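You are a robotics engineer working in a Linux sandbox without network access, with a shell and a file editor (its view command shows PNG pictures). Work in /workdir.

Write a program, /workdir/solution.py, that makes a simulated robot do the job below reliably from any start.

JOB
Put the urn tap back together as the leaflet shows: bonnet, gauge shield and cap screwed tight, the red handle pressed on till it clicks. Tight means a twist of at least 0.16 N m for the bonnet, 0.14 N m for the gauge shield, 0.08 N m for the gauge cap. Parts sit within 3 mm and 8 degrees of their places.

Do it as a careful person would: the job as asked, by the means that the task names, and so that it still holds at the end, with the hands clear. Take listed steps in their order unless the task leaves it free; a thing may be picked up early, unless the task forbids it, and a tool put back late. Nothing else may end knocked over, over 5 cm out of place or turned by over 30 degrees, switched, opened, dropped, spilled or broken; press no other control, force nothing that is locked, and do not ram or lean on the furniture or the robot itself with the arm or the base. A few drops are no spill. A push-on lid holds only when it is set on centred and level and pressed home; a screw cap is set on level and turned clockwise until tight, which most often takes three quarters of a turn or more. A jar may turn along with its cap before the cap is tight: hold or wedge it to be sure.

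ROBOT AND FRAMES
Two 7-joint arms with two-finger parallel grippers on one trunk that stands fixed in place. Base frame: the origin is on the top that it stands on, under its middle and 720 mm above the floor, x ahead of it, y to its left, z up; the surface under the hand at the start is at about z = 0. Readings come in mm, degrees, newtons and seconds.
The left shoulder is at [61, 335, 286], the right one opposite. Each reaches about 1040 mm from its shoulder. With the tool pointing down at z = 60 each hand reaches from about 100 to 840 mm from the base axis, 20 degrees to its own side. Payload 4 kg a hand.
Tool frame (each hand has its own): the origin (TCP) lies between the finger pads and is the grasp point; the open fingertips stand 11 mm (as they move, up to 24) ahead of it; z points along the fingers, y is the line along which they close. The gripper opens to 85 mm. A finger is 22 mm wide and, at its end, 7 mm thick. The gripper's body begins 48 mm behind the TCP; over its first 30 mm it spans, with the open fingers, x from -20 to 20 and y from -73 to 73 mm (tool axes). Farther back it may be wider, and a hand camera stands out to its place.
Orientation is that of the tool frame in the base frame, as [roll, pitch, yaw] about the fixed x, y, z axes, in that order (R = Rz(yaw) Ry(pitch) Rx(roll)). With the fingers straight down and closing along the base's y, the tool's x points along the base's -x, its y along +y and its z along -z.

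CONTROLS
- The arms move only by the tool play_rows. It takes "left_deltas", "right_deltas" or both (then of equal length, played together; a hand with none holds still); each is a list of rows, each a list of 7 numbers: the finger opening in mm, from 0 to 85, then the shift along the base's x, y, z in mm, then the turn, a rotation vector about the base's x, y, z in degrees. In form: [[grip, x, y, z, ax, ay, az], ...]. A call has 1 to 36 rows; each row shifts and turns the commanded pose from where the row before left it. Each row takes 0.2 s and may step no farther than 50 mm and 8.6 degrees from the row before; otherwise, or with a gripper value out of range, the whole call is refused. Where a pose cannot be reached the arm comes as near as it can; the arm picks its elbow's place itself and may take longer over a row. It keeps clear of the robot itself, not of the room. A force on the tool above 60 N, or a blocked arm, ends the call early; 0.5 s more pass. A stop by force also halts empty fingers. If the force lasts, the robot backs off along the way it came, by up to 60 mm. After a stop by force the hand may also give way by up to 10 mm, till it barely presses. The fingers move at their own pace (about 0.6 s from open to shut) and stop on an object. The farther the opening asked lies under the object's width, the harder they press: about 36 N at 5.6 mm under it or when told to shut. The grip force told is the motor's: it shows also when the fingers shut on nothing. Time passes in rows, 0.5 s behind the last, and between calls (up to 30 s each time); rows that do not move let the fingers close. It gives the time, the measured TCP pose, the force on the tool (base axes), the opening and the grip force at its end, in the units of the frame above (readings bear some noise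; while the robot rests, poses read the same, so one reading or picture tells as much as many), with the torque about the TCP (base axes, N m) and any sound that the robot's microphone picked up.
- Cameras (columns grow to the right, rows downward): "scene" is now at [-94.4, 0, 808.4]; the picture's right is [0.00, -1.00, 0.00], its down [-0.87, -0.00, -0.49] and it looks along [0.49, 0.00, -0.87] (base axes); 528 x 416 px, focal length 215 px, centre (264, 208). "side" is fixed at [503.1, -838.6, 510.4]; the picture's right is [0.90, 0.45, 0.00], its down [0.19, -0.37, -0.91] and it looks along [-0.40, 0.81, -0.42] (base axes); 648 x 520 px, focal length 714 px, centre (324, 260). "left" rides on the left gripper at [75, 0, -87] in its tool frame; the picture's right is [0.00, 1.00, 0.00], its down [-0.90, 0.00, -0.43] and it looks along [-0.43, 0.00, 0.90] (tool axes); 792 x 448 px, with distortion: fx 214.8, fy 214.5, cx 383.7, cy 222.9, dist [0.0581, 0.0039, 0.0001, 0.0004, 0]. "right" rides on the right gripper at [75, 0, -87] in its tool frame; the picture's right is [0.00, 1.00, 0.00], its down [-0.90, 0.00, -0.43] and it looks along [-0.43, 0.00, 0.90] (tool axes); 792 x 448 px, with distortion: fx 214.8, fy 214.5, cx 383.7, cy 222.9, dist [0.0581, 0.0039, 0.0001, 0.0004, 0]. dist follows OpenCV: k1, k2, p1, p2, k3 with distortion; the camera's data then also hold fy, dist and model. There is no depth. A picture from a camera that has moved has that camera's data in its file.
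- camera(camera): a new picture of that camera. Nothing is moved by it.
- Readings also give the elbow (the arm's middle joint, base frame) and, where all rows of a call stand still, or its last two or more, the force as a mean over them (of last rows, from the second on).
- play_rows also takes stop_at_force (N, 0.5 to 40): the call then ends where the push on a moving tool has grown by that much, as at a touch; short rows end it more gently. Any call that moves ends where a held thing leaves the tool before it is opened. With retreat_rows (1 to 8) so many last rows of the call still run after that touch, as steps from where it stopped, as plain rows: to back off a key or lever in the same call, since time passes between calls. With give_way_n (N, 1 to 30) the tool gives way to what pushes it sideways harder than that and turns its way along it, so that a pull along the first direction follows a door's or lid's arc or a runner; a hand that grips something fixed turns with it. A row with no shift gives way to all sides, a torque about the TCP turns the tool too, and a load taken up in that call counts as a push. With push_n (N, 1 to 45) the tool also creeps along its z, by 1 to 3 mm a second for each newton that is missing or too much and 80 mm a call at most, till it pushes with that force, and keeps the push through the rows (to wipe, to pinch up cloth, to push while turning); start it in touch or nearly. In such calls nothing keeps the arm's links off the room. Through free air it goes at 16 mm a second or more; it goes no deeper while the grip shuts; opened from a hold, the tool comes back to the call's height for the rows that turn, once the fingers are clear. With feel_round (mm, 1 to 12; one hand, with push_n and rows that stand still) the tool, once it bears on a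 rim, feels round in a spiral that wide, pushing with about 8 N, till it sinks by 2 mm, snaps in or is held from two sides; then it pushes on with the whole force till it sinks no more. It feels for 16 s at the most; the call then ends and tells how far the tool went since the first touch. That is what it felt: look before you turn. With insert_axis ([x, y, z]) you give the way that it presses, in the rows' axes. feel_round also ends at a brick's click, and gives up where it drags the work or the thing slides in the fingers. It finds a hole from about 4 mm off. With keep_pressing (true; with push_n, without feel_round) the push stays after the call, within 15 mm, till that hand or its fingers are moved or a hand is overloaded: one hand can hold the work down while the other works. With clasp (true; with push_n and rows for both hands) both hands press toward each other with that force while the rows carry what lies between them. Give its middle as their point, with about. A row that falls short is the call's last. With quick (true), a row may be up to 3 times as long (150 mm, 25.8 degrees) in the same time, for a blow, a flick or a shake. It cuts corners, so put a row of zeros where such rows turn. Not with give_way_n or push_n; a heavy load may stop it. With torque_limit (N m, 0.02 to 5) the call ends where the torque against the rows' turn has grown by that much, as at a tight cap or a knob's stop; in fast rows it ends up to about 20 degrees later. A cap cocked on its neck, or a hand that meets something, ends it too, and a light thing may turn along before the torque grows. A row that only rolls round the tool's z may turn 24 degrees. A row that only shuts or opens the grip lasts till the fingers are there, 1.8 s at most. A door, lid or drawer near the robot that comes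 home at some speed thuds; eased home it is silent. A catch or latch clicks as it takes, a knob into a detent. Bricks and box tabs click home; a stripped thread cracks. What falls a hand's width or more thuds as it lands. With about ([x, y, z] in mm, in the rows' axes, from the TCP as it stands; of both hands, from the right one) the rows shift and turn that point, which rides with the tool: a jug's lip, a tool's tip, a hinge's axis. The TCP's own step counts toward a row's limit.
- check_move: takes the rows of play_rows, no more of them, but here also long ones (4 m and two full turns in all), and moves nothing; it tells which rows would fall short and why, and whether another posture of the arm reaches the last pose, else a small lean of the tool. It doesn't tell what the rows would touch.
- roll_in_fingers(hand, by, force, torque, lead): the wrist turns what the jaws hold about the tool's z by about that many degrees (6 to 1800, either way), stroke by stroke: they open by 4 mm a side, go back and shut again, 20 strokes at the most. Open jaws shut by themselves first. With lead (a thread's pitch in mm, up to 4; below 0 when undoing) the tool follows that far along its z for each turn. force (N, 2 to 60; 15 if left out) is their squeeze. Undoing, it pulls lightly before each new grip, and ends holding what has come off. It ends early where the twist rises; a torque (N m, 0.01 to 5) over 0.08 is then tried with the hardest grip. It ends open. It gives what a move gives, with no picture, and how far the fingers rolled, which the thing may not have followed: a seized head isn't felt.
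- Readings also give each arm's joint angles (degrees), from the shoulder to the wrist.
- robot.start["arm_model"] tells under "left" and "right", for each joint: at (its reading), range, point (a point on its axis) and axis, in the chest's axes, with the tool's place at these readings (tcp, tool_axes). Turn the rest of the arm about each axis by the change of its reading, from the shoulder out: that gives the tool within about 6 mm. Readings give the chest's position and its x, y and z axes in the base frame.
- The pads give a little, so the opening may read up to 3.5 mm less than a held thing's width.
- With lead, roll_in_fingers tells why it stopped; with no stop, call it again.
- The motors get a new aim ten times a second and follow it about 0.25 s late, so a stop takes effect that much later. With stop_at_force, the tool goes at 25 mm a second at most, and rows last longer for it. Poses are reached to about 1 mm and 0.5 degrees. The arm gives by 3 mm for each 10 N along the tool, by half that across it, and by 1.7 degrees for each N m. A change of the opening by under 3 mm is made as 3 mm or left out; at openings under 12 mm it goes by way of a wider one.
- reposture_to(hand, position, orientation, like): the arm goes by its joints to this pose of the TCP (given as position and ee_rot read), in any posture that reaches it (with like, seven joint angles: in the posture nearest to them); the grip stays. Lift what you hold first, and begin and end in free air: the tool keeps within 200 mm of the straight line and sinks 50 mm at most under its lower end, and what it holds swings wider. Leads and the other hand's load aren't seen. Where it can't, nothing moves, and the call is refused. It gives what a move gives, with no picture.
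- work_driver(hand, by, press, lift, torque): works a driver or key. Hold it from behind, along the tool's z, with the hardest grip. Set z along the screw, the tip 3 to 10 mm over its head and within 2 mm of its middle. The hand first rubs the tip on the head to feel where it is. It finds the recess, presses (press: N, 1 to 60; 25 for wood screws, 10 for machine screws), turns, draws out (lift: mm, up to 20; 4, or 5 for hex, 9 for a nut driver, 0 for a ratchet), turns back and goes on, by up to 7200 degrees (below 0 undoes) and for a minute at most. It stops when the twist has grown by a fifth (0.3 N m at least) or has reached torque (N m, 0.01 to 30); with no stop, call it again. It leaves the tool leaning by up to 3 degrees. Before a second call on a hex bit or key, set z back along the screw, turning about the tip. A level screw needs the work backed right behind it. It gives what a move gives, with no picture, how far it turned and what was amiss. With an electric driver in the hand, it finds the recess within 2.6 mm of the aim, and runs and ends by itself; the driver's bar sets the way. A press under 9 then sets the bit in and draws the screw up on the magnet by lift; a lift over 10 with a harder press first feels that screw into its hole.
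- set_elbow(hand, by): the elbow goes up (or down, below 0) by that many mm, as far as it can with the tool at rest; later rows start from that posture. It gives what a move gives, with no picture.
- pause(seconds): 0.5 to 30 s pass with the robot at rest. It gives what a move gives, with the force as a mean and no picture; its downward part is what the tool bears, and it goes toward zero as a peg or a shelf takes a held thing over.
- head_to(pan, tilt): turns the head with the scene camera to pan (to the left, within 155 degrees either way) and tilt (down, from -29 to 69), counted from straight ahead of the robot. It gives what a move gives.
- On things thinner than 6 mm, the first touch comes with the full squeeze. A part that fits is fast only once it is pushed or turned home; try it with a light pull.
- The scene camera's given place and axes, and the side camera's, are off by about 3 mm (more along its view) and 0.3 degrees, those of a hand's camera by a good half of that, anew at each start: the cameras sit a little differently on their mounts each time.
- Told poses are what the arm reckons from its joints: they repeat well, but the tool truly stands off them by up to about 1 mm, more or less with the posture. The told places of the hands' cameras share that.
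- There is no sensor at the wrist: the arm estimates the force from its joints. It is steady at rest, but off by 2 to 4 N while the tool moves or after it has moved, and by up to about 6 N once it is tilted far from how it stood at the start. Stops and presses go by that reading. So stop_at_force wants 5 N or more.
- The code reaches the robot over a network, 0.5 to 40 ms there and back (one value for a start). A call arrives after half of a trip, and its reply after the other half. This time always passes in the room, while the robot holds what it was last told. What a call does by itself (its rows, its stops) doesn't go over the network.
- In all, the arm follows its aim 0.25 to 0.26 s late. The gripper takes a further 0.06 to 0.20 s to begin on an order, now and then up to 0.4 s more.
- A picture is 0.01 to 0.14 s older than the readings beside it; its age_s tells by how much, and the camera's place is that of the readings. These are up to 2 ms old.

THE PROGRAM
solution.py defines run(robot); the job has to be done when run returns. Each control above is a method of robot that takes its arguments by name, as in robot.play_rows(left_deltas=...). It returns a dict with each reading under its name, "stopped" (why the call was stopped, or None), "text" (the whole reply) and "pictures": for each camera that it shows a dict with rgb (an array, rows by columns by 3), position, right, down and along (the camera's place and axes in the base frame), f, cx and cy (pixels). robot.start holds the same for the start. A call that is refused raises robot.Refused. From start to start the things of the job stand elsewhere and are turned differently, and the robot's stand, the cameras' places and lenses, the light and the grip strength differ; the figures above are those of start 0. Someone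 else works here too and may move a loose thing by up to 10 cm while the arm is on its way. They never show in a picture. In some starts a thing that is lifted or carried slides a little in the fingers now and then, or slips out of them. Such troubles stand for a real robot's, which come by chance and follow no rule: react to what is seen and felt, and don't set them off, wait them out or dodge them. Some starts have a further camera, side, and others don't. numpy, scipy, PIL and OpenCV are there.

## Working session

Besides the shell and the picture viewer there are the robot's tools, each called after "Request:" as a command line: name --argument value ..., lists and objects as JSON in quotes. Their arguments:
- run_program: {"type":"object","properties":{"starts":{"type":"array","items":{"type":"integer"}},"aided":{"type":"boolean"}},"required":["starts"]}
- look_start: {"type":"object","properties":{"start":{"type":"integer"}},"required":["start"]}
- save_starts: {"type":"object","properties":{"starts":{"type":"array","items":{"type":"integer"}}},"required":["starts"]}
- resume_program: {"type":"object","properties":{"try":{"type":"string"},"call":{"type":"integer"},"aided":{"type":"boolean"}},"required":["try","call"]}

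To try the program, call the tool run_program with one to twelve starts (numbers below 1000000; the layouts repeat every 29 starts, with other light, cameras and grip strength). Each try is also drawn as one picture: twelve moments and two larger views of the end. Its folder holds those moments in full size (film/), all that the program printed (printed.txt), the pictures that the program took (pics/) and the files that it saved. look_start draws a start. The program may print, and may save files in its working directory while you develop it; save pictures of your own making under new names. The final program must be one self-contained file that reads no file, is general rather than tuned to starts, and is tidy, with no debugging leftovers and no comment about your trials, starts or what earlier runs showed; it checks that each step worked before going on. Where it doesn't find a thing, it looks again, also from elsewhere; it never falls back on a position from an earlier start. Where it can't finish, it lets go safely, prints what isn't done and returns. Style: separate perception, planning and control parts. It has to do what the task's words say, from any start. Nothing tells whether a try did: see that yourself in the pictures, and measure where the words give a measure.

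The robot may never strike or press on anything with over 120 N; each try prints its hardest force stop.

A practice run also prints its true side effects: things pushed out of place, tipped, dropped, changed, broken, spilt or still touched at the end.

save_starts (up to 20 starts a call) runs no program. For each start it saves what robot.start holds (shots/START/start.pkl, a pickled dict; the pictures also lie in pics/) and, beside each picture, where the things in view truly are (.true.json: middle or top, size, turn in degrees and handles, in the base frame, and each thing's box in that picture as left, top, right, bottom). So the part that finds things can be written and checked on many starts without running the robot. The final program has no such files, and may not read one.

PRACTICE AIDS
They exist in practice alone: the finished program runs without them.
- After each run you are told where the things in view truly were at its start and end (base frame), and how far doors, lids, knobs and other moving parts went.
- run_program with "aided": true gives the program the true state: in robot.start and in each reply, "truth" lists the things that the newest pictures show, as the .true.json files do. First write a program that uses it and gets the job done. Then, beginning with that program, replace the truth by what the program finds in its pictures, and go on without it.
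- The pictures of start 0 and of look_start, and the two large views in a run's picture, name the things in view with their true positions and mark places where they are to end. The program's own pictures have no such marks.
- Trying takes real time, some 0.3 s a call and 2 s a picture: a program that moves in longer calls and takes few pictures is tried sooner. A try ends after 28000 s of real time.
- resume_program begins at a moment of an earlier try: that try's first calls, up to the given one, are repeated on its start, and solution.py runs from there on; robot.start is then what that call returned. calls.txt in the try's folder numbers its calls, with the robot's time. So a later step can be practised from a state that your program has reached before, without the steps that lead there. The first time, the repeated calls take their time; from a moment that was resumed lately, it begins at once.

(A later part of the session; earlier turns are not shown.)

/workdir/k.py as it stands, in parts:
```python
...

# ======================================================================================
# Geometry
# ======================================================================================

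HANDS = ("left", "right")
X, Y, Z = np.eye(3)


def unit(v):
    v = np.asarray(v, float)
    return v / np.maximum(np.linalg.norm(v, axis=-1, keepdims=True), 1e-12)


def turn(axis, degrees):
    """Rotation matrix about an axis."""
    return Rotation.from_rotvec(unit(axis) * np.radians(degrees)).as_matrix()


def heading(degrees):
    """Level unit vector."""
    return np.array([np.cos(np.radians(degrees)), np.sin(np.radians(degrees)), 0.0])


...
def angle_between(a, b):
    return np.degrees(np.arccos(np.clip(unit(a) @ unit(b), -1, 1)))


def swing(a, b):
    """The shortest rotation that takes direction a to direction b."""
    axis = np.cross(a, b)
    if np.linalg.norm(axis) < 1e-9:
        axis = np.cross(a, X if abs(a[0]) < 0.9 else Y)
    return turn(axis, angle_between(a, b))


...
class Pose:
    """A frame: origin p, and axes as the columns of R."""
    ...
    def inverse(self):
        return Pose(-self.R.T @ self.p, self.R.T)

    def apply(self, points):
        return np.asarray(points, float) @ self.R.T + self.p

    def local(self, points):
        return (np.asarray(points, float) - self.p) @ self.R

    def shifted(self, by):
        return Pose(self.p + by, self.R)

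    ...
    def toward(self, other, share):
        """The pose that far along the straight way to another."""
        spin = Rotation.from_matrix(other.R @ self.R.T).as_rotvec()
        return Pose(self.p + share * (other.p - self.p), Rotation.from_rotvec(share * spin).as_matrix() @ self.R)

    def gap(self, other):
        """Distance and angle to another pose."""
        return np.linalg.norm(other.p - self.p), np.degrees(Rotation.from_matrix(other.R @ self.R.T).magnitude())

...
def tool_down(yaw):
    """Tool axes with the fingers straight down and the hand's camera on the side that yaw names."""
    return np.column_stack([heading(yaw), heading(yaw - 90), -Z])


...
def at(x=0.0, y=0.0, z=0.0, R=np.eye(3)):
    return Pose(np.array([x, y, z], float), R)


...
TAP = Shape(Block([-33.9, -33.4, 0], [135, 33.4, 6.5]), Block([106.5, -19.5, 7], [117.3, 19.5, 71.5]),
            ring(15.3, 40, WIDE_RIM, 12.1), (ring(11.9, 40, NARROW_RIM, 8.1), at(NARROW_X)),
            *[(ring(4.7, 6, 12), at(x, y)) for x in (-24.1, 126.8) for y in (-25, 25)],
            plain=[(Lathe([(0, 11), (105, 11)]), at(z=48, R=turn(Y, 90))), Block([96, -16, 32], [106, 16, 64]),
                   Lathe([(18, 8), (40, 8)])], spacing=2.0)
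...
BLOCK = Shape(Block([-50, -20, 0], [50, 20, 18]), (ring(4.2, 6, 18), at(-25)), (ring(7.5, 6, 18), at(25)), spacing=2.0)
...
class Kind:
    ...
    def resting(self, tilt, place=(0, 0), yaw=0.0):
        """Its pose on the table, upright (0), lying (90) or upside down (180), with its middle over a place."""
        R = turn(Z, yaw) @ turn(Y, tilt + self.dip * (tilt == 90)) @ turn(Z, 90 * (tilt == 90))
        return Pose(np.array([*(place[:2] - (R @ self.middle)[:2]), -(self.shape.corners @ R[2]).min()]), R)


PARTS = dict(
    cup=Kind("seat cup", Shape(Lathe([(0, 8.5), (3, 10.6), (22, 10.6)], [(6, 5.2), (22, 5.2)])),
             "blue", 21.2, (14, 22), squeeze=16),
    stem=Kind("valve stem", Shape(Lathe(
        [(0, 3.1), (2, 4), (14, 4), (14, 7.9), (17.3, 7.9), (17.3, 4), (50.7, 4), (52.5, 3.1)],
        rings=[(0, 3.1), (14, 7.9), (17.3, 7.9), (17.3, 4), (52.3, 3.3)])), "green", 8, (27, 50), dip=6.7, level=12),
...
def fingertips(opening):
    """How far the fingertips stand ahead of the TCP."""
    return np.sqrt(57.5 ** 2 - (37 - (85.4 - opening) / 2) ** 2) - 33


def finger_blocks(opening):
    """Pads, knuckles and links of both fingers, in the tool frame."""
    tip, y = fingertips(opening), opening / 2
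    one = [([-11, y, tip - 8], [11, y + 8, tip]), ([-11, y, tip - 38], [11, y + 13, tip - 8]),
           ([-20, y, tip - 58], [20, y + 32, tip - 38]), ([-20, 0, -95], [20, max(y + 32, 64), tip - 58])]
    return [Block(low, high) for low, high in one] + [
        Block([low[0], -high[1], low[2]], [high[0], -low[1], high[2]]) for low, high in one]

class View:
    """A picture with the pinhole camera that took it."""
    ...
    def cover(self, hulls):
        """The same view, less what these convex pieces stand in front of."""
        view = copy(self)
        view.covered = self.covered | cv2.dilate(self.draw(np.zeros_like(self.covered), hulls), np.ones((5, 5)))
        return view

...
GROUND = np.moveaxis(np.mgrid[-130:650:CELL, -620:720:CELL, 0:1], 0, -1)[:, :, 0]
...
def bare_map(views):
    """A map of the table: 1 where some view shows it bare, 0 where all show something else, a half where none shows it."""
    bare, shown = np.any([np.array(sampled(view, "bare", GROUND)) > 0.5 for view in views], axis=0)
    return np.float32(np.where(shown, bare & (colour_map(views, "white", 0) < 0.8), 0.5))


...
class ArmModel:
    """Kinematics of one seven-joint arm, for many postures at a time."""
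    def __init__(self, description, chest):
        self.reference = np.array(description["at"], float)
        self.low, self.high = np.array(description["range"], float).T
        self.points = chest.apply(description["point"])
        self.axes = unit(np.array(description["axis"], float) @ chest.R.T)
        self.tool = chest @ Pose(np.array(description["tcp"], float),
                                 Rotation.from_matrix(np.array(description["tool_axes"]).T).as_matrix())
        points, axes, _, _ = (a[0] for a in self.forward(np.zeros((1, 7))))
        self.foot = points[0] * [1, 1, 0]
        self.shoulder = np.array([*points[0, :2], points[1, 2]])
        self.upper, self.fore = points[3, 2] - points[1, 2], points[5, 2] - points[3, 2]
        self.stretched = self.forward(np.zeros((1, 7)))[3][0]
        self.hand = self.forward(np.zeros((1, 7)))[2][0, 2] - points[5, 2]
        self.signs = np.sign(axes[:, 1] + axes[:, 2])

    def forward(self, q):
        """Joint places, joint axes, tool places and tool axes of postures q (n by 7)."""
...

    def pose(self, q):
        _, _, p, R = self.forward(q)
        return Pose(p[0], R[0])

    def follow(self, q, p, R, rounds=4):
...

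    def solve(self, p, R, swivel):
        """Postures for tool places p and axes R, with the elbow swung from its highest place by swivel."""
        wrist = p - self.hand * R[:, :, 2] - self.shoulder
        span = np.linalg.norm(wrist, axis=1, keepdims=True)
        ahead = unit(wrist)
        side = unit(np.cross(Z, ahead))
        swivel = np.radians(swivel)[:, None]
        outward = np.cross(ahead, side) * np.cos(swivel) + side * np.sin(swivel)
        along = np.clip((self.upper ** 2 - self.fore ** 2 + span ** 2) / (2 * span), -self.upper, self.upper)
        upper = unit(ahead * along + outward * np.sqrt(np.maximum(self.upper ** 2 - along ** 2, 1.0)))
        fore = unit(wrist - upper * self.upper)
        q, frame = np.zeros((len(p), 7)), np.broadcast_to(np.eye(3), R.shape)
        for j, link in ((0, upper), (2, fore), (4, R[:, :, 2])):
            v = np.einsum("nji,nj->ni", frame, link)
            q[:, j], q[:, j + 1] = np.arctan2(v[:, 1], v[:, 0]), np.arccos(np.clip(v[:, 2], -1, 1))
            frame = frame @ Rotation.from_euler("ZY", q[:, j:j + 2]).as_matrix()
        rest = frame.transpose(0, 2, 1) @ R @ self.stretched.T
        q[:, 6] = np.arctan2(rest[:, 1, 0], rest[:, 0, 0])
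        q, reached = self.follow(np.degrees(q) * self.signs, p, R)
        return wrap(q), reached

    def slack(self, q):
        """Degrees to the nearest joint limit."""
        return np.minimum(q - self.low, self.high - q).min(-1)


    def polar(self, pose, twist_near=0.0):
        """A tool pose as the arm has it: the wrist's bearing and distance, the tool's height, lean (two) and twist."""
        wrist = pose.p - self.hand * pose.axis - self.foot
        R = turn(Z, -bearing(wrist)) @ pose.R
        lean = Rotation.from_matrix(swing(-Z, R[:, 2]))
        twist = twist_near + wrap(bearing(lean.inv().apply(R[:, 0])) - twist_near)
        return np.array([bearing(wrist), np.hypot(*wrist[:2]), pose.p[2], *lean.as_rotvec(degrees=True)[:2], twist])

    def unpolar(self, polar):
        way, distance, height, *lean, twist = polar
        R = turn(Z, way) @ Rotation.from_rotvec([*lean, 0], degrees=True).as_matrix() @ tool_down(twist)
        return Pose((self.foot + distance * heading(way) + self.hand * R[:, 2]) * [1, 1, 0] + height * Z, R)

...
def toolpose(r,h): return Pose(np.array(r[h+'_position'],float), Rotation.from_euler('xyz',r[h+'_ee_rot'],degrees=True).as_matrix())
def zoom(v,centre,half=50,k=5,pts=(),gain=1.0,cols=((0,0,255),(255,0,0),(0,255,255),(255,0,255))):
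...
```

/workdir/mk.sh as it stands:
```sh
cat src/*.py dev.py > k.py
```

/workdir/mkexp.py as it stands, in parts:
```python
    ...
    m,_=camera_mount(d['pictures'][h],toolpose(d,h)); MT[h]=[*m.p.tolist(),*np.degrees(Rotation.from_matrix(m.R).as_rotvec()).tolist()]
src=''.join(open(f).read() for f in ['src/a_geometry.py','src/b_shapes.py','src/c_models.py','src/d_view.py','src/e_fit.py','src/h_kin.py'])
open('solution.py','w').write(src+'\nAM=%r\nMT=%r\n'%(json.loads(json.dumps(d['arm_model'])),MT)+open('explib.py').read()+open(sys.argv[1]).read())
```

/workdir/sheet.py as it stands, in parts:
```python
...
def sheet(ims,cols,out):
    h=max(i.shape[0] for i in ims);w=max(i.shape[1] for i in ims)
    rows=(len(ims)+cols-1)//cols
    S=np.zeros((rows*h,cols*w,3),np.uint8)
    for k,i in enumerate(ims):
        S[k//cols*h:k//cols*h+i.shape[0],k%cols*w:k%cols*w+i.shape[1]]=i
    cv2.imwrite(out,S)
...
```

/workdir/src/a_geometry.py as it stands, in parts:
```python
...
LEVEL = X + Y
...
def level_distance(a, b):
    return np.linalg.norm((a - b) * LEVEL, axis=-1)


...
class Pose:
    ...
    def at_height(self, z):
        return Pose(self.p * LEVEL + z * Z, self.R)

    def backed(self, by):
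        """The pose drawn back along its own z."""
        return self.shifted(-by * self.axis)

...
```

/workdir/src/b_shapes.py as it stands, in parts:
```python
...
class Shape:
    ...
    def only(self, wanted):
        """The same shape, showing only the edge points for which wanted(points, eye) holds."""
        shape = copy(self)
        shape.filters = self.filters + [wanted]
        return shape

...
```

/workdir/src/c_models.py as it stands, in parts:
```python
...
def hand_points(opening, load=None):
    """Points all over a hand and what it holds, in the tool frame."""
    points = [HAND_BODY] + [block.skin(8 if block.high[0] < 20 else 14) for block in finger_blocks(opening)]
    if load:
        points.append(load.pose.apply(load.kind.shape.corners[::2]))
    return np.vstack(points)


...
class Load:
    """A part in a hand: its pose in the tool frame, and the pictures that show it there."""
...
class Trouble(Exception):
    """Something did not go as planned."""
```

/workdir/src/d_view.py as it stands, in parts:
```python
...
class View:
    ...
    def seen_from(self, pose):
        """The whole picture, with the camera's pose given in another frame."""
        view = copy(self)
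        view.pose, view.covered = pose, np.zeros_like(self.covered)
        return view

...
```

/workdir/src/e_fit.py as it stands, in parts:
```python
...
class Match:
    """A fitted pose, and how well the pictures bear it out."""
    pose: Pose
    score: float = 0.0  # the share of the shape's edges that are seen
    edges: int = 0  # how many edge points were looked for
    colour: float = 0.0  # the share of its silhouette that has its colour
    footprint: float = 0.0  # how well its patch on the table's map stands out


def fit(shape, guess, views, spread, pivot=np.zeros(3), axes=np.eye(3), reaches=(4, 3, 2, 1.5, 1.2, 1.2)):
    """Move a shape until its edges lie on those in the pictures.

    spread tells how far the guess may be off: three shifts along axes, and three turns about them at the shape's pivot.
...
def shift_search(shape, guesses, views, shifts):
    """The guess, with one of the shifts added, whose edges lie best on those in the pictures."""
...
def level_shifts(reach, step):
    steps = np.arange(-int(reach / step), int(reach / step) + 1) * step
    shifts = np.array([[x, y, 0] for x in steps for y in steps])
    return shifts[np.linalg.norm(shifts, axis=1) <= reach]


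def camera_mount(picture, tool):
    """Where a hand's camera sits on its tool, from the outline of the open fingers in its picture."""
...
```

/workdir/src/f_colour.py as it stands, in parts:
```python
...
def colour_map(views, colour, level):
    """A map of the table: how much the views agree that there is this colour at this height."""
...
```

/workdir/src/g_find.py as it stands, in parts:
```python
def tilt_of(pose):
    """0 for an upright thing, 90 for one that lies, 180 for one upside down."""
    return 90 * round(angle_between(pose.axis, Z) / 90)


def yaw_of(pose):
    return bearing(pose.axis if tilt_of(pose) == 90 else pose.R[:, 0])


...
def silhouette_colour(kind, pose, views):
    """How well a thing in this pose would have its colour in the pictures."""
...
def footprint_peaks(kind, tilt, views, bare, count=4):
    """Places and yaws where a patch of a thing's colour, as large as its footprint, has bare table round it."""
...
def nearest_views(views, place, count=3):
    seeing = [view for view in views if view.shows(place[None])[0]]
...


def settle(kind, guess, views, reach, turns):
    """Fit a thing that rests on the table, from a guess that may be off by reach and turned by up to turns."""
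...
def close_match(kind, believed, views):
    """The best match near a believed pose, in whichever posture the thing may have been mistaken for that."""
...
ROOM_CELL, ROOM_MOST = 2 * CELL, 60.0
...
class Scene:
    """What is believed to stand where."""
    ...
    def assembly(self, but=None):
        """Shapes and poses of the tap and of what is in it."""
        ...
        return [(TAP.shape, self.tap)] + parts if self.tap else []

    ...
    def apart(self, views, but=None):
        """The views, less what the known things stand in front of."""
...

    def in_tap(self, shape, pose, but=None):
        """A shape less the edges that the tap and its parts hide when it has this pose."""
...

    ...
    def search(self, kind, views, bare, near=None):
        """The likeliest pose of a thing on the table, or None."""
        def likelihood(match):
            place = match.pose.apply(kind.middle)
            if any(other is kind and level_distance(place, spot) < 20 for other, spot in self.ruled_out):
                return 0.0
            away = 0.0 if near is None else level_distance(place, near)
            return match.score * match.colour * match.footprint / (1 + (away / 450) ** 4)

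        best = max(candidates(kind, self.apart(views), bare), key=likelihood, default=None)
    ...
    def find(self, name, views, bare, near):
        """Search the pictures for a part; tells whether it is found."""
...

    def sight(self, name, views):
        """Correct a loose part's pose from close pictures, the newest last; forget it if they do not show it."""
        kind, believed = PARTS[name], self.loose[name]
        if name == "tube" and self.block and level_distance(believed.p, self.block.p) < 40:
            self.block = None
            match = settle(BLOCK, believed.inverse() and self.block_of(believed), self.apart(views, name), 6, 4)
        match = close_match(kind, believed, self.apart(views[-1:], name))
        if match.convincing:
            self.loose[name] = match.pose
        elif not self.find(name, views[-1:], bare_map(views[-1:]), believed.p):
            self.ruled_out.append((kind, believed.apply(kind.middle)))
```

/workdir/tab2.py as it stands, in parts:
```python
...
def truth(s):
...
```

```bash
cd /workdir && python3 - <<'E'
s=open('src/g_find.py').read()
i=s.index('    def sight(self')
s=s[:i]+'''    def sight(self, name, views):
        """Correct a loose part's pose from close pictures; forget it if the last of them does not show it."""
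        kind, believed, newest = PARTS[name], self.loose.pop(name), views[-1:]
        if name == "tube" and self.block and level_distance(believed.p, self.block.p) < 30 and not tilt_of(believed):
            block, self.block = self.block, None
            match = settle(BLOCK, block, self.apart(newest), 6, 4)
            if match.convincing:
                self.block = fit(BLOCK.shape, match.pose, self.apart(views), (2, 2, 1, 0, 0, 2)).pose
            else:
                self.block = self.search(BLOCK, newest, bare_map(newest), block.p)
            self.find(name, views, bare_map(newest), believed.p)
        elif believed.p[2] > 50:
            match = self.match_in_tap(name, believed, views)
            if match.convincing:
                self.loose[name] = match.pose
        elif (match := close_match(kind, believed, self.apart(newest))).convincing:
            self.loose[name] = match.pose
            if len(views) > 1 and match.pose.gap(believed)[0] < 4:
                spread = (2, 2, 1, 0, 0, 3 * (tilt_of(believed) == 90 or not kind.round))
                self.loose[name] = fit(kind.shape, believed, self.apart(views, name), spread, kind.middle).pose
        else:
            self.ruled_out.append((kind, believed.apply(kind.middle)))
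            self.find(name, newest, bare_map(newest), believed.p)

    def match_in_tap(self, name, guess, views):
        """The best match for a part on its way into the tap, which may sit higher or lower than guessed."""
        kind, views = PARTS[name], nearest_views(views, guess.apply(PARTS[name].middle))
        shape = self.in_tap(kind.shape, guess, name)
        shifts = np.vstack([level_shifts(2, 1) + z * Z for z in range(-2, 13)])
        match = fit(shape, shift_search(shape, [guess], views, shifts), views, (1, 1, 1.5, 2, 2, 4 * (not kind.round)),
                    kind.middle, reaches=(2, 1.5, 1.2))
        match.colour = silhouette_colour(kind, match.pose, views)
        return match

    def sight_target(self, step, views):
        """Where a part's underside has to be as it first meets something, and where as it comes to rest."""
        shape = self.in_tap(TAP.shape, self.tap)
        guess = shift_search(shape, [self.tap], views, level_shifts(4, 0.8))
        self.tap = tap = fit(shape, guess, views, (2, 2, 1.5, 0.15, 0.15, 1), [step.x, 0, 60], reaches=(2, 1.5, 1.2)).pose
        rim = shape.only(lambda points, eye: (level_distance(points, step.x * X) < 16) & (points[:, 2] > 50))
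        tap = fit(rim, tap, views, (0.7, 0.7, 0.3, 0, 0, 0), reaches=(1.5, 1.2)).pose
        meets, rests = tap.apply([[step.x, 0, step.meets], [step.x, 0, step.rests]])
        if step.over:
            kind, seat = PARTS[step.over], next(other.home for other in STEPS if other.part == step.over)
            guess = tap @ at(step.x, 0, seat)
            top = self.in_tap(kind.shape, guess, step.over).only(lambda points, eye: points[:, 2] > kind.height - 12)
            guess = shift_search(top, [guess], views, level_shifts(1.5 + kind.height / 12, 0.5))
            place = fit(top, guess, views, (1, 1, 0.4, 0, 0, 0), reaches=(1.5, 1.2, 1.2)).pose.p
            meets = place * LEVEL + meets[2] * Z
        return meets, rests if step.centred else meets * LEVEL + rests[2] * Z

    def sight_load(self, load, view, tool, opening):
        """Correct the pose of a part in the fingers from a picture; tells how far it has slid in them."""
        held, kind = load.pose, load.kind
        free = kind.shape.only(lambda points, eye: (abs(held.apply(points)[:, 1]) < opening / 2 - 1)
                               | (held.apply(points)[:, 2] > fingertips(opening) + 8))
        shape, view = self.in_tap(free, tool @ held), view.seen_from(tool.inverse() @ view.pose)
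        pads, down = held.local(fingertips(opening) * Z), -tool.R[2]
        there = fit(shape, held, [view], (0.35, 0.1, 0.5, 0.1, 0.3, 0), pads, reaches=(2, 1.5, 1.2))
        guess = shift_search(shape, [held], [view], np.array([down * s + X * x for s in range(-16, 17) for x in (-1, 0, 1)]))
        moved = fit(shape, guess, [view], (1, 0.1, 1.5, 0.1, 4, 0), pads, reaches=(3, 2, 1.5, 1.2))
        load.pose = moved.pose if moved.score > there.score + 0.1 else there.pose
        return np.linalg.norm(load.pose.apply(kind.shape.corners) - held.apply(kind.shape.corners), axis=1).max()
'''
s=s.replace('''            if any(other is kind and level_distance(place, spot) < 20 for other, spot in self.ruled_out):
                return 0.0
            away = 0.0 if near is None else level_distance(place, near)
            return match.score * match.colour * match.footprint / (1 + (away / 450) ** 4)
''','''            doubts = sum(other is kind and level_distance(place, spot) < 20 for other, spot in self.ruled_out)
            away = 0.0 if near is None else level_distance(place, near)
            return match.score * match.colour * match.footprint * 0.3 ** doubts / (1 + (away / 450) ** 4)
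''')
open('src/g_find.py','w').write(s)
s=open('src/e_fit.py').read()
s=s.replace('''stands out
''','''stands out

    @property
    def convincing(self):
        return self.score > 0.27 and self.colour > 0.25
''')
open('src/e_fit.py','w').write(s)

s=open('src/h_kin.py').read()
s='''

# ======================================================================================
# Planning
# ======================================================================================

'''+s
s=s.replace('''    def pose(self, q):
        _, _, p, R = self.forward(q)
        return Pose(p[0], R[0])
''','''    def links(self, q):
        """Convex pieces that enclose the upper arm and the forearm."""
        joints = self.forward(q)[0][0]
        ball = 55 * unit(np.array([corner for corner in product((-1, 0, 1), repeat=3) if any(corner)]))
        places = np.vstack([np.linspace(self.shoulder, joints[3], 5), np.linspace(joints[3], joints[5], 5)])
        return [np.vstack([a + ball, b + ball]) for a, b in zip(places, places[1:])]
''')
s=s.replace('''    def slack(self, q):
        """Degrees to the nearest joint limit."""
        return np.minimum(q - self.low, self.high - q).min(-1)


''','')
s=s.replace('''        self.signs = np.sign(axes[:, 1] + axes[:, 2])
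''','''        self.signs, self.side = np.sign(axes[:, 1] + axes[:, 2]), np.sign(self.foot[1])
''')
s=s.rstrip()+'''

    def station(self, way, distance, height, twist):
        """A pose with the fingers straight down; way and twist count outward, to the arm's own side."""
        return self.unpolar([self.side * way, distance, height, 0, 0, self.side * twist])

    def strain(self, poses):
        """How awkward each of some tool poses is for the arm; infinite where it is out of reach."""
        q, reached = self.solve(np.array([pose.p for pose in poses]), np.array([pose.R for pose in poses]))
        way, distance, twist = np.array([self.polar(pose) for pose in poses])[:, [0, 1, 5]].T
        fine = reached & (abs(q[:, 1::2]) < self.high[1::2] - 4).all(1) & (abs(twist) < 150) & (abs(self.side * way - 20) < 130)
        return np.where(fine, (twist / 110) ** 2 + ((distance - 420) / 260) ** 2, np.inf)
'''
s=s.replace('''    def solve(self, p, R, swivel):
        """Postures for tool places p and axes R, with the elbow swung from its highest place by swivel."""''','''    def solve(self, p, R):
        """Postures for tool places p and axes R, with the elbow at its highest, and whether they reach them."""''')
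s=s.replace('''        side = unit(np.cross(Z, ahead))
        swivel = np.radians(swivel)[:, None]
        outward = np.cross(ahead, side) * np.cos(swivel) + side * np.sin(swivel)
''','''        outward = np.cross(ahead, unit(np.cross(Z, ahead)))
''')
open('src/h_kin.py','w').write(s)
E
cat > src/i_plan.py <<'E'


PARK = (55, 420, 330, 0)  # stations of an arm: bearing, distance from its foot, height, twist
SURVEYS = ((PARK, (12, 270, 300, -12), (-35, 330, 300, 35), (-66, 260, 300, 50)),
           ((100, 280, 300, -80), (30, 260, 300, -90), (-20, 260, 300, 90), (-50, 380, 300, 0), (-82, 260, 300, 90)))
STAND_OFF, HOVER, LEAST_ROOM, TRAVEL_ROOM, TRAVEL_HEIGHT = 45.0, 28.0, 3.0, 20.0, 60.0


@dataclass
class Plan:
    """Tool poses for one hand to go through, with its fingers at some opening."""
    hand: str
    poses: list
    cost: float
    opening: float = 0.0
    part: Pose = None  # where the part is taken to be


def filled(poses):
    """The same way with a pose at least every 15 mm and 6 degrees."""
    dense = [poses[0]]
    for a, b in zip(poses, poses[1:]):
        distance, angle = a.gap(b)
        dense += [a.toward(b, share) for share in np.linspace(0, 1, int(max(distance / 15, angle / 6)) + 2)[1:]]
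    return dense


def grip_pose(kind, part, yaw, lean):
    """The tool's pose for a grip with its camera toward yaw, and the fingers leaning that way by lean."""
    R = tool_down(yaw) @ turn(Y, lean)
    lying = tilt_of(part) == 90
    if not lean and not lying:
        return Pose(part.apply(kind.grip * Z) - R[:, 2] * fingertips(kind.width), R)
    if lying:
        along = min(max(kind.waist, 2 * PAD_HALF * np.cos(np.radians(lean)) + 2.5 if lean else 0), kind.height)
        corner = part.apply(along * Z) * LEVEL + 1.8 * Z
    else:
        foot = min(part.p[2], part.apply(kind.height * Z)[2])
        corner = part.apply(kind.middle) * LEVEL - 3 * np.sign(lean) * heading(yaw) + (foot + max(kind.waist - 10, 1.8)) * Z
    return Pose(corner - R @ [-PAD_HALF * np.sign(lean), 0, fingertips(kind.girth)], R)


def righting(tool, part, dip):
    """The rotation that brings a held part into its next resting posture: one nearer to upright if the grip allows."""
    tilt, fingers = tilt_of(part), tool.axis * LEVEL
    leaning = np.linalg.norm(fingers) > 0.55
    if tilt == 0 or tilt == 90 and leaning and fingers @ part.axis < 0:
        return swing(part.axis, Z)
    if tilt == 180 and not leaning:
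        return swing(part.axis, -Z)
    along = unit(part.axis * LEVEL if tilt == 90 else -fingers)
    return swing(part.axis, along - np.tan(np.radians(dip)) * Z)


class Planner:
    """Proposes ways for the hands, the best first. It moves nothing."""

    def __init__(self, scene, models):
        self.scene, self.models = scene, models

    def clearances(self, poses, points, but=None):
        """For each tool pose, how near points in the tool's frame come to anything; below 0 if into the table."""
        placed = np.array([pose.apply(points) for pose in poses])
        return np.where(placed[..., 2].min(1) > -0.5, self.scene.room(placed, but).min(1), -1)

    def crowding(self, poses, points, but=None):
        """The cost of coming near things; infinite if too near."""
        room = self.clearances(poses, points, but).min()
        return np.inf if room < LEAST_ROOM else 8 / room

    def strain(self, hand, poses):
        """The cost of the most awkward pose; infinite if one is out of reach or too near the other arm."""
        foot = next(model.foot for other, model in self.models.items() if other != hand)
        nearest = min(level_distance(pose.backed(by).p, foot) for pose in poses for by in (40, 150, 300))
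        return np.inf if nearest < 115 else self.models[hand].strain(poses).max() + (150 / nearest) ** 4

    def routes(self, hand, start, twist, goal, points):
        """Clear ways from start to goal, each in three legs: up, round the arm's foot, and up or down."""
        first, last = self.clearances([start, goal], points) - 1
        far = level_distance(start.p, goal.p) > 100
        for height in np.arange(start.p[2], max(start.p[2] + 1, 460), 25):
            a, b = start.at_height(height), goal.at_height(height)
            arc = self.models[hand].arc(a, b, twist)
            across = filled([a, *arc])
            places = np.array([pose.p for pose in across])
            needed = np.minimum(first + 0.15 * level_distance(places, start.p), last + 0.15 * level_distance(places, goal.p))
            if (min(pose.apply(points)[:, 2].min() for pose in across) > TRAVEL_HEIGHT * far
                    and (self.clearances(across, points) > np.minimum(needed, TRAVEL_ROOM)).all()
                    and self.clearances(filled([start, a]), points).min() > min(first, 6)
                    and self.clearances(filled([b, goal]), points).min() > min(last, 6)):
                yield [[a], arc, [goal]]

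    def takes(self, name, part, hands, direct):
        """Plans to take a part: two poses to look at it from, the grip, and two to lift it.

        A direct grip holds an upright part from straight above, as the tap needs it; any other only serves to move it.
        """
        kind, plans = PARTS[name], []
        opening = (kind.width if direct else kind.girth) + 14
        points = hand_points(opening)
        for part, yaw, lean in self.grip_choices(kind, part, direct):
            grip = grip_pose(kind, part, yaw, lean)
            lifted = grip.shifted((20 if part.p[2] > 3 and not tilt_of(part) else 4) * Z)
            near, out = grip.backed(STAND_OFF), lifted.backed(STAND_OFF)
            cost = self.crowding([grip, lifted, *filled([grip.backed(8), near, out])], points, name)
            looks = [grip.backed(60 + up).shifted(-CAMERA_OFFSET * grip.R[:, 0]) for up in (0, 40, 80)] if direct else [grip.backed(100)]
            look = next((look for look in looks if self.crowding(filled([look, near]), points, name) < 1.5), None) if cost < np.inf else None
            if look:
                upright = not tilt_of(grip.turned(righting(grip, part, kind.dip)) @ grip.inverse() @ part)
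                cost += abs(abs(lean) - 48 * bool(tilt_of(part))) / 25 + 0.5 * (lean < 0) + 4 * (not upright)
                plans += [Plan(hand, [look, near, grip, lifted, out], cost + self.strain(hand, [look, grip]), opening, part)
                          for hand in hands]
        return sorted((plan for plan in plans if plan.cost < np.inf), key=lambda plan: plan.cost)

    @staticmethod
    def grip_choices(kind, part, direct):
        """The part's pose, with the yaw and lean of the tool, for each grip worth trying."""
        tilt, around = tilt_of(part), np.arange(0, 360, 15)
        if direct:
            yaws = around if kind.round else yaw_of(part) + np.array([0, 180])
            return product([part] * (tilt == 0), yaws, [0])
        if tilt == 90:
            ends = [part] + [part.turned(turn(part.R[:, 0], 180), part.apply(kind.middle))] * kind.two_ended
            return product(ends, yaw_of(part) + np.array([0, 180]), (-50, -40, -20, 0, 20, 40, 50, 60))
        return product([part], around, (-45, 45) if tilt else (-25, 1, 15, 30, 45, 60))

    def spots(self, hands, near):
        """Free places on the table from which one of these hands easily takes a part, the best first."""
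        spots = GROUND[::12, ::12][ndimage.minimum_filter(self.scene.bare, 17)[::12, ::12] == 1]
        spots = spots[level_distance(spots, self.scene.tap.p) < 330]
        room = np.min([self.scene.room(spots + z * Z) for z in (10, 50, 100)], axis=0)
        reach = np.min([abs(level_distance(spots, self.models[hand].foot) - 440) for hand in hands], axis=0)
        feet = np.min([level_distance(spots, model.foot) for model in self.models.values()], axis=0)
        cost = level_distance(spots, near) / 300 + (reach / 170) ** 4 + (150 / feet) ** 4 + (ROOM_MOST - room) / 10
        return spots[room > 35][np.argsort(cost[room > 35])]

    def set_downs(self, hand, tool, load, opening, inserters):
        """Plans to put a held part where it is better taken again: a pose above, the one to let go at, one to leave by."""
        kind, empty, loaded = load.kind, hand_points(opening + 12), hand_points(opening, load)
        tool = tool.turned(righting(tool, tool @ load.pose, kind.dip))
        for spot in islice(self.spots(inserters, tool.p), 0, 60, 2):
            plans = []
            for yaw in range(0, 360, 30):
                down = tool.turned(turn(Z, yaw))
                lowest = min((down @ load.pose).apply(kind.shape.corners)[:, 2].min(), down.apply(empty)[:, 2].min() - 1)
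                down = down.shifted(spot - (down @ load.pose).apply(kind.middle) * LEVEL - lowest * Z)
                poses = [down.shifted(35 * Z), down, down.backed(STAND_OFF + 10)]
                cost = self.strain(hand, poses)
                if cost < np.inf:
                    cost += self.crowding(poses[:1], loaded) + self.crowding(poses, empty)
                    part = down @ load.pose
                    plans.append(Plan(hand, poses, cost, opening + 12, kind.resting(tilt_of(part), spot, yaw_of(part))))
            for plan in sorted(plans, key=lambda plan: plan.cost)[:3]:
                if plan.cost < 4 and self.promising(load.name, plan.part, inserters):
                    yield plan

    def promising(self, name, part, inserters):
        """Whether a part in this pose can be taken in a grip that gets it on."""
        direct = not tilt_of(part)
        return any(plan.cost < 4 for plan in self.takes(name, part, inserters if direct else HANDS, direct))

    def insertions(self, step, hand, load=None):
        """Plans to bring a part into the tap: a pose to look down on its place, one above it, and the lowest."""
        kind, tap = PARTS[step.part], self.scene.tap
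        load = load or Load(step.part, grip_pose(kind, at(), 0, 0).inverse())
        empty, loaded = hand_points(kind.width + 12), hand_points(kind.width, load)
        top = max(step.meets, *(pose.apply(shape.corners)[:, 2].max() for shape, pose in self.scene.assembly()
                                if level_distance(pose.p, tap.apply(step.x * X)) < 15))
        plans = []
        for yaw in yaw_of(tap) + np.arange(0, 360, 15 if kind.round else 180):
            R = swing(tool_down(yaw) @ load.pose.axis, Z) @ tool_down(yaw)
            hover, lowest = (Pose(tap.apply([step.x, 0, z]) - R @ load.pose.p, R) for z in (top + HOVER, step.rests))
            looks = (hover.shifted(up * Z - CAMERA_OFFSET * heading(yaw)) for up in (0, 30, 60, 90))
            look = next((look for look in looks if self.crowding(filled([look, hover]), loaded) < 0.7), None)
            if look:
                room = self.clearances([lowest.backed(by) for by in (4, 20, 45)], empty, step.over).min()
                cost = self.strain(hand, [look, lowest]) + (2 / room if room > 2 else np.inf) + (look.p[2] - hover.p[2]) / 90
                plans.append(Plan(hand, [look, hover, lowest], cost))
        return sorted((plan for plan in plans if plan.cost < np.inf), key=lambda plan: plan.cost)
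E
cat > src/m_arm.py <<'E'


# ======================================================================================
# Control
# ======================================================================================

ROW_TURN, ROWS_A_CALL = 8.4, 36
FAST, CAREFUL, SLOW = 30.0, 15.0, 3.0  # mm a row
TOUCH = 6.0  # N


class Body:
    """The robot with its newest readings."""

    def __init__(self, robot):
        self.robot, self.readings = robot, robot.start
        chest = Pose(np.array(robot.start["chest position"], float),
                     Rotation.from_matrix(np.array(robot.start["chest axes"], float).T).as_matrix())
        self.arms = {hand: Arm(self, hand, ArmModel(robot.start["arm_model"][hand], chest)) for hand in HANDS}

    def call(self, control, **arguments):
        try:
            self.readings = getattr(self.robot, control)(**arguments)
        except self.robot.Refused as refusal:
            raise Trouble(f"{control} was refused: {refusal}") from refusal
        return self.readings


class Arm:
    """One arm with its gripper and camera."""

    def __init__(self, body, hand, model):
        self.body, self.hand, self.model, self.load = body, hand, model, None
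        self.aim, self.asked_opening = self.pose, min(self.opening, 85.0)
        self.mount = camera_mount(body.robot.start["pictures"][hand], self.pose)

    def reading(self, name):
        return np.array(self.body.readings[f"{self.hand}_{name}"], float)

    @property
    def pose(self):
        return Pose(self.reading("position"), Rotation.from_euler("xyz", self.reading("ee_rot"), True).as_matrix())

    @property
    def opening(self):
        return float(self.reading("width"))

    @property
    def joints(self):
        return self.reading("joint angles")

    @property
    def twist(self):
        """Roughly how far the wrist is wound."""
        return -self.model.side * self.joints[6]

    def picture(self):
        """The hand camera's view, less what the fingers, their load and the arms stand in front of."""
        tool = self.pose
        hulls = [tool.apply(block.corners) for block in finger_blocks(self.opening)]
        hulls += self.load.kind.shape.placed(tool @ self.load.pose) if self.load else []
        hulls += [hull for arm in self.body.arms.values() for hull in arm.model.links(arm.joints)]
        return View(self.body.robot.camera(camera=self.hand)["pictures"][self.hand], tool @ self.mount).cover(hulls)

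    def rows(self, poses, shift, spin=ROW_TURN):
        """Rows that lead the commanded pose through poses in straight lines."""
        rows = []
        for start, end in zip([self.aim, *poses], poses):
            move, twist = end.p - start.p, Rotation.from_matrix(end.R @ start.R.T).as_rotvec(degrees=True)
            n = int(np.ceil(max(np.linalg.norm(move) / shift, np.linalg.norm(twist) / spin, 1e-6)))
            rows += [[float(v) for v in (self.asked_opening, *move / n, *twist / n)]] * n
        return rows

    def still(self, count):
        return [[self.asked_opening, 0, 0, 0, 0, 0, 0]] * count

    def reaches(self, poses):
        """Whether the robot says that it can take the tool through these poses."""
        try:
            reply = self.body.robot.check_move(**{f"{self.hand}_deltas": self.rows(poses, 4000, 90)})
        except self.body.robot.Refused:
            return False
        return "every row is in reach" in reply["text"]

    def play(self, rows, **options):
        """Play rows and keep track of the commanded pose; tells why they were stopped, if so."""
        for first in range(0, len(rows), ROWS_A_CALL):
            batch = rows[first:first + ROWS_A_CALL]
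            stopped = self.body.call("play_rows", **{f"{self.hand}_deltas": batch}, **options)["stopped"]
            for row in batch:
                self.aim = self.aim.shifted(row[1:4]).turned(Rotation.from_rotvec(row[4:], degrees=True).as_matrix())
            distance, angle = self.aim.gap(self.pose)
            if stopped or distance > 20 or angle > 5 or "push_n" in options:
                self.aim = self.pose
            if self.load and self.opening < self.asked_opening + 1.5:
                self.load = None
                raise Trouble("it has slipped out of the fingers")
            if stopped:
                return stopped
        return None

    def move(self, *poses, shift=CAREFUL, rest=0):
        """Go through poses in free air."""
        stopped = self.play(self.rows(poses, shift) + self.still(rest))
        distance, angle = self.pose.gap(poses[-1])
        if stopped or distance > 5 or angle > 4:
            self.aim = self.pose
            raise Trouble(stopped or "the hand fell short of where it was sent")

    def creep(self, goal, point=np.zeros(3)):
        """Bring a point of the tool to a place in ever shorter stages, each of which takes out the lag of the last.

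        Tells whether it got there without touching anything.
        """
        planned = self.pose.apply(point)
        way = goal - planned
        stages = int(np.log2(max(np.linalg.norm(way) / 2, 1)))
        for left in [*0.5 ** np.arange(1, stages + 1), 0]:
            lag, step = planned - self.pose.apply(point), goal - left * way - planned
            if self.play(self.rows([self.aim.shifted(step + 0.8 * lag)], SLOW), stop_at_force=TOUCH):
                return False
            planned = planned + step
        return True

    def set_opening(self, opening):
        self.asked_opening = float(min(opening, 85.0))
        self.play(self.still(1))

    def let_go(self, opening):
        self.load = None
        self.set_opening(opening)

    def feel_in(self):
        """Push lightly and feel round till the load sinks into its place."""
        self.play(self.still(3), push_n=10, feel_round=3)

    def press_till_click(self):
        """Press down, harder step by step; tells whether a click was heard."""
        for _ in range(18):
            stopped = self.play(self.rows([self.aim.shifted(-1.5 * Z)], 1) + self.still(2))
            clicked = any(word in str(self.body.readings.get("heard", "")) for word in ("snap", "click"))
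            if clicked or stopped or self.reading("wrist_force")[2] > 52:
                self.aim = self.pose
                return clicked
        return False

    def roll(self, degrees, torque):
        """Turn what is between the fingers along a thread; tells whether that torque was reached, and after what turn."""
        self.load = None
        reply = self.body.call("roll_in_fingers", hand=self.hand, by=degrees, force=30, torque=torque, lead=2)
        self.aim, self.asked_opening = self.pose, self.opening
        return "torque" in (reply["stopped"] or ""), abs(reply.get("fingers rolled", degrees))

    def unwind(self):
        """Bring the joints into their usual posture for the present pose of the tool."""
        pose = self.aim
        usual = self.model.solve(pose.p[None], pose.R[None])[0][0]
        if abs(self.joints - usual).max() > 30:
            self.body.call("reposture_to", hand=self.hand, position=pose.p.tolist(), like=usual.tolist(),
                           orientation=Rotation.from_matrix(pose.R).as_euler("xyz", degrees=True).tolist())
            self.aim = self.pose
E
cat > src/p_job.py <<'E'


# ======================================================================================
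# The job
# ======================================================================================

TRIES_A_STEP, MOVES_A_FETCH, PLANS_A_CHOICE = 6, 7, 25


class Assembler:
    """Carries out the leaflet's steps, with one arm at work and the other parked."""

    def __init__(self, robot):
        self.arms = Body(robot).arms
        self.scene = Scene([arm.model.foot for arm in self.arms.values()])
        self.planner = Planner(self.scene, {hand: arm.model for hand, arm in self.arms.items()})
        self.arm = None  # the one that is not parked
        self.surveys = 0

    # ---- getting about

    def routes(self, arm, goal):
        return self.planner.routes(arm.hand, arm.aim, arm.twist, goal, hand_points(arm.opening, arm.load))

    @staticmethod
    def follow(arm, legs):
        for leg, shift in zip(legs, (CAREFUL, FAST, CAREFUL)):
            if max(arm.aim.gap(leg[-1])) > 0.5:
                arm.move(*leg, shift=shift, rest=int(leg is legs[-1] or max(leg[-1].gap(legs[-1][-1])) < 0.5))

    def park(self, arm):
        """Take an arm out of the way, high and to its own side."""
        goal = arm.model.station(*PARK)
        ways = islice(self.routes(arm, goal), 0, 12, 3) if self.scene.clutter is not None else ()
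        high = arm.aim.at_height(max(arm.aim.p[2], goal.p[2] + 20))
        way = next((legs for legs in ways if arm.reaches(sum(legs, []))), [[high], arm.model.arc(high, goal, arm.twist), [goal]])
        self.follow(arm, way)
        arm.unwind()
        self.arm = None

    def begin(self, plans):
        """Go to the first pose of the first plan that an arm can carry out, and return that plan, or None."""
        for plan in islice(plans, PLANS_A_CHOICE):
            arm = self.arms[plan.hand]
            if self.arm not in (None, arm):
                self.park(self.arm)
            if not arm.load and abs(arm.opening - plan.opening) > 3:
                arm.set_opening(plan.opening)
            legs = next(self.routes(arm, plan.poses[0]), None)
            if legs and arm.reaches(sum(legs, []) + plan.poses[1:]):
                self.arm = arm
                self.follow(arm, legs)
                return plan
        return None

    # ---- looking

    def survey(self, name):
        """Look over the whole table, from further places too if the part or the tap is not seen."""
        if self.arm:
            self.park(self.arm)
        views = []
        for stations in SURVEYS:
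            for arm in self.arms.values():
                self.arm = arm
                arm.set_opening(85)
                for station in stations:
                    way = arm.model.arc(arm.aim, arm.model.station(*station), arm.twist)
                    if arm.reaches(way):
                        arm.move(*way, shift=FAST, rest=1)
                        views.append(arm.picture())
                self.park(arm)
            self.scene.survey(views)
            if name in self.scene.loose:
                return
        raise Trouble("it is not to be seen" if self.scene.tap else "the tap is not to be seen")

    def check_load(self, view=None):
        """Make sure that the part in the hand has not slid."""
        arm = self.arm
        if self.scene.sight_load(arm.load, view or arm.picture(), arm.pose, arm.opening) > 2:
            raise Trouble("it has slid in the fingers")

    # ---- handling parts

    def take(self, name, plan):
        """Look twice at a part and take it as planned; tells whether it was still where the plan has it."""
        arm, kind, views = self.arm, PARTS[name], []
        for pose in plan.poses[:2]:
            if views:
                arm.move(self.scene.loose[name] @ plan.part.inverse() @ pose, rest=1)
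            views.append(arm.picture())
            self.scene.loose[name] = plan.part if len(views) == 1 else self.scene.loose[name]
            self.scene.sight(name, views)
            part = self.scene.loose.get(name)
            if not part or part.gap(plan.part)[0] > 4 or angle_between(part.axis, plan.part.axis) > 5:
                return False
        near, grip, lifted, out = (part @ plan.part.inverse() @ pose for pose in plan.poses[1:])
        arm.move(near)
        if not arm.creep(grip.p):
            raise Trouble("the fingers met something on their way to it")
        arm.set_opening(kind.squeeze)
        del self.scene.loose[name]
        if not kind.width - 4.5 < arm.opening < kind.girth + 2.5:
            raise Trouble("the fingers did not close on it")
        held = arm.pose.inverse() @ part
        held = held.turned(swing(held.axis, held.axis * [1, 0, 1]))
        arm.load = Load(name, Pose(held.p * [1, 0, 1], held.R))
        arm.move(lifted, shift=2 * SLOW)
        arm.move(out, rest=1)
        return True

    def set_down(self, inserters):
        """Put the held part on a free spot, upright if the grip allows."""
        arm, load = self.arm, self.arm.load
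        self.scene.sight_load(load, arm.picture(), arm.pose, arm.opening)
        plan = self.begin(self.planner.set_downs(arm.hand, arm.aim, load, arm.opening, inserters))
        if not plan:
            raise Trouble("there is no place to put it down")
        planned = load.pose
        self.scene.sight_load(load, arm.picture(), arm.pose, arm.opening)
        down = plan.poses[1] @ planned @ load.pose.inverse()
        down = down.shifted(max(1 - down.apply(hand_points(arm.opening))[:, 2].min(), 0) * Z)
        arm.move(down.shifted(20 * Z))
        arm.creep(down.p - 0.3 * Z)
        arm.let_go(plan.opening)
        self.scene.loose[load.name] = plan.part
        arm.move(arm.aim.backed(STAND_OFF + 10), shift=3 * SLOW)

    def fetch(self, step, inserters):
        """Get a part into a hand that reaches the tap, upright and held from straight above."""
        for _ in range(MOVES_A_FETCH):
            if step.part not in self.scene.loose:
                self.survey(step.part)
            part = self.scene.loose[step.part]
            direct = self.begin(self.planner.takes(step.part, part, inserters, direct=True))
            plan = direct or self.begin(self.planner.takes(step.part, part, HANDS, direct=False))
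            if not plan:
                raise Trouble("no hand can get at it")
            if self.take(step.part, plan):
                if direct:
                    return self.check_load()
                self.set_down(inserters)
        raise Trouble("it could not be got into a good grip")

    def lower(self, step, plan):
        """Sight the held part's place and lower it until it rests there."""
        arm, views = self.arm, [self.arm.picture()]
        arm.move(plan.poses[1], rest=1)
        views.append(arm.picture())
        self.check_load(views[-1])
        meets, rests = self.scene.sight_target(step, views)
        underside = arm.load.pose.p
        arm.move(arm.aim.shifted((meets - arm.pose.apply(underside)) * LEVEL))
        way = [meets + 2.5 * Z]
        if step.centred:
            way += [meets - 2.5 * Z, rests + (step.centred - step.rests) * Z]
        for goal in way + [rests - 2 * bool(step.torque) * Z]:
            for _ in range(2):
                if arm.creep(goal, underside) or arm.pose.apply(underside)[2] < rests[2] + 1.2:
                    break
                arm.feel_in()
                if arm.pose.apply(underside)[2] < goal[2]:
                    break
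        if arm.pose.apply(underside)[2] > rests[2] + 3:
            raise Trouble("it does not go in")
        self.check_load()

    def screw_tight(self, step):
        """Screw the part down till the twist is reached, and again to be sure that it no longer gives."""
        arm = self.arm
        for _ in range(6):
            tight, turned = arm.roll(400, step.torque)
            if tight and turned < 20:
                return
        raise Trouble("it does not get tight")

    def inspect(self, step, plan):
        """Draw the hand back and see whether the part sits in its place."""
        arm, kind, home = self.arm, PARTS[step.part], self.scene.tap @ at(step.x, 0, step.home)
        arm.move(arm.aim.shifted((kind.height - kind.grip + 15 + max(step.over == "stem" and step.meets - step.rests - kind.height, 0)) * Z), rest=1)
        views = [arm.picture()]
        self.scene.fitted[step.part] = home
        if self.begin([Plan(arm.hand, [plan.poses[0].at_height(max(arm.aim.p[2], plan.poses[0].p[2] - 30))], 0, arm.opening)]):
            views.append(arm.picture())
        match = self.scene.match_in_tap(step.part, home, views)
        return match

    def assemble(self, step):
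        """One try at one step of the leaflet."""
        inserters = [hand for hand in HANDS if self.planner.insertions(step, hand)]
        if not inserters:
            raise Trouble("no hand reaches its place")
        self.fetch(step, inserters)
        arm = self.arm
        plan = self.begin(self.planner.insertions(step, arm.hand, arm.load))
        if not plan:
            raise Trouble("the hand does not reach its place")
        self.lower(step, plan)
        if step.torque:
            self.screw_tight(step)
        else:
            if step.clicks and not arm.press_till_click():
                raise Trouble("it does not click")
            arm.let_go(arm.opening + 10)
        self.inspect(step, plan)

    def recover(self, step):
        """Get the hand clear after trouble, and put down what it still holds."""
        arm = self.arm
        if not arm:
            return
        if not arm.load:
            arm.set_opening(max(arm.opening, PARTS[step.part].girth + 12))
        arm.move(arm.aim.backed(STAND_OFF))
        if arm.load:
            self.set_down([hand for hand in HANDS if self.planner.insertions(step, hand)] or HANDS)

    def run(self):
        for arm in self.arms.values():
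            self.park(arm)
        self.survey(STEPS[0].part)
        for number, step in enumerate(STEPS):
            for _ in range(TRIES_A_STEP):
                try:
                    self.assemble(step)
                    break
                except Trouble as trouble:
                    print(f"{PARTS[step.part].label}: {trouble}")
                    self.recover(step)
            else:
                print("Not done:", ", ".join(PARTS[left.part].label for left in STEPS[number:]))
                break
        if self.arm:
            self.park(self.arm)


def run(robot):
    Assembler(robot).run()
E
cat > surv.py <<'E'
from k import *
from tab2 import truth
def models(st):
    chest = Pose(np.array(st["chest position"], float), Rotation.from_matrix(np.array(st["chest axes"], float).T).as_matrix())
    return {h:ArmModel(st['arm_model'][h],chest) for h in HANDS}
def survey(s,run='025'):
    L=pickle.load(open(glob.glob(f'runs/{run}_start{s}/log.pkl')[0],'rb')); st=L['start']
    M={h:camera_mount(st['pictures'][h],toolpose(st,h)) for h in HANDS}; A=models(st)
    V=[]
    for l in L['log']:
        T=toolpose(l['read'],l['cam']); v=View(l['pic'],T@M[l['cam']]); v.hand=l['cam']
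        V.append(v.cover([T.apply(b.corners) for b in finger_blocks(85)]+[u for h in HANDS for u in A[h].links(np.array(l['read'][h+'_joint angles']))]))
    return V,truth(s),A
E
cat > t20.py <<'E'
from surv import *
for s in map(int,sys.argv[1:]):
    V,(T,O),A=survey(s); t=time.time()
    sc=Scene([A[h].foot for h in HANDS]); sc.survey(V)
    print(s,'%.0fs'%(time.time()-t),sc.tap.p.round(),round(yaw_of(sc.tap)),' '.join('%s t%d e%.0f'%(n,tilt_of(sc.loose[n]),np.linalg.norm(sc.loose[n].apply(PARTS[n].middle)[:2]-T[n]['centre'][:2])) if n in sc.loose else n+' MISSING' for n in PARTS))
    pickle.dump((sc,A),open(f'v/scene{s}.pkl','wb')) if 0 else None
    pickle.dump(dict(tap=sc.tap,block=sc.block,bare=sc.bare,clutter=sc.clutter.astype(np.float32),loose=sc.loose),open(f'v/scene{s}.pkl','wb'))
E
sh mk.sh; python3 t20.py 1 7 9 13 > o1.txt 2>&1 & python3 t20.py 19 22 24 25 > o2.txt 2>&1; wait; cat o1.txt o2.txt
```

```text
1 14s [229.  58.  -0.] -91 bonnet t0 e1 cap t0 e1 cup t0 e1 handle t90 e1 seal t0 e1 stem t0 e1 tube t0 e0 shield t90 e3 spring t90 e1
7 14s [230. -11.  -0.] -91 bonnet t0 e1 cap t0 e1 cup t0 e1 handle t90 e1 seal t0 e0 stem t0 e1 tube t0 e1 shield t90 e1 spring t90 e3
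9 15s [230. 130.  -0.] -91 bonnet t0 e0 cap t0 e1 cup t0 e0 handle t90 e1 seal t0 e2 stem t0 e1 tube t0 e1 shield t90 e2 spring t0 e3
13 14s [230. -12.   0.] -91 bonnet t0 e0 cap t0 e0 cup t0 e1 handle t90 e0 seal t0 e1 stem t0 e1 tube t0 e0 shield t90 e0 spring t0 e2
19 14s [230. -12.  -0.] -91 bonnet t0 e1 cap t0 e2 cup t0 e0 handle t90 e1 seal t0 e1 stem t0 e1 tube t0 e1 shield t90 e6 spring t0 e1
22 14s [230.  58.   0.] -91 bonnet t0 e2 cap t0 e2 cup t0 e2 handle t90 e1 seal t0 e1 stem t0 e1 tube t0 e0 shield t90 e0 spring t0 e2
24 14s [158. 201.   0.] -91 bonnet t0 e1 cap t0 e0 cup t0 e1 handle t90 e0 seal t0 e0 stem t0 e2 tube t0 e1 shield t90 e872 spring t90 e2
25 14s [230. -12.  -0.] -91 bonnet t0 e1 cap t0 e1 cup t0 e0 handle t90 e1 seal t0 e1 stem t0 e1 tube t0 e1 shield t90 e4 spring t0 e2
```

```bash
cd /workdir && cat > t19.py <<'E'
from surv import *
V,(T,O),A=survey(24)
sc=Scene([A[h].foot for h in HANDS]); W=sc.apart(V); b=bare_map(W)
k=PARTS['shield']; print(T['shield']); print(footprint_peaks(k,90,W,b))
ims=[np.uint8(np.dstack([m]*3)[::-1,::-1]*255) for m in (b,colour_map(W,'metal',20))]
tr=np.array([*T['shield']['centre']])
for v in nearest_views(W,tr,4):
    w=copy(v); w.rgb=v.rgb//(1+v.covered[...,None]); ims.append(zoom(w,tr,(130,75),2))
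sheet(ims,2,'v/a.png')
E
python3 t19.py
```

```text
{'name': 'gauge shield', 'centre': [-6.0, 434.0, 14.0], 'size': [32.0, 32.0, 96.0], 'yaw': -93.0, 'tilt': 93, 'foot_top_z': [-4.0, 32.0]}
[(array([ 285. , -382.5,    0. ]), np.int64(90), np.float32(0.6022567)), (array([ 212.5, -350. ,    0. ]), np.int64(80), np.float32(0.4465849)), (array([ 282.5, -442.5,    0. ]), np.int64(90), np.float32(0.4166794)), (array([ 282.5, -557.5,    0. ]), np.int64(90), np.float32(0.41276214))]
```

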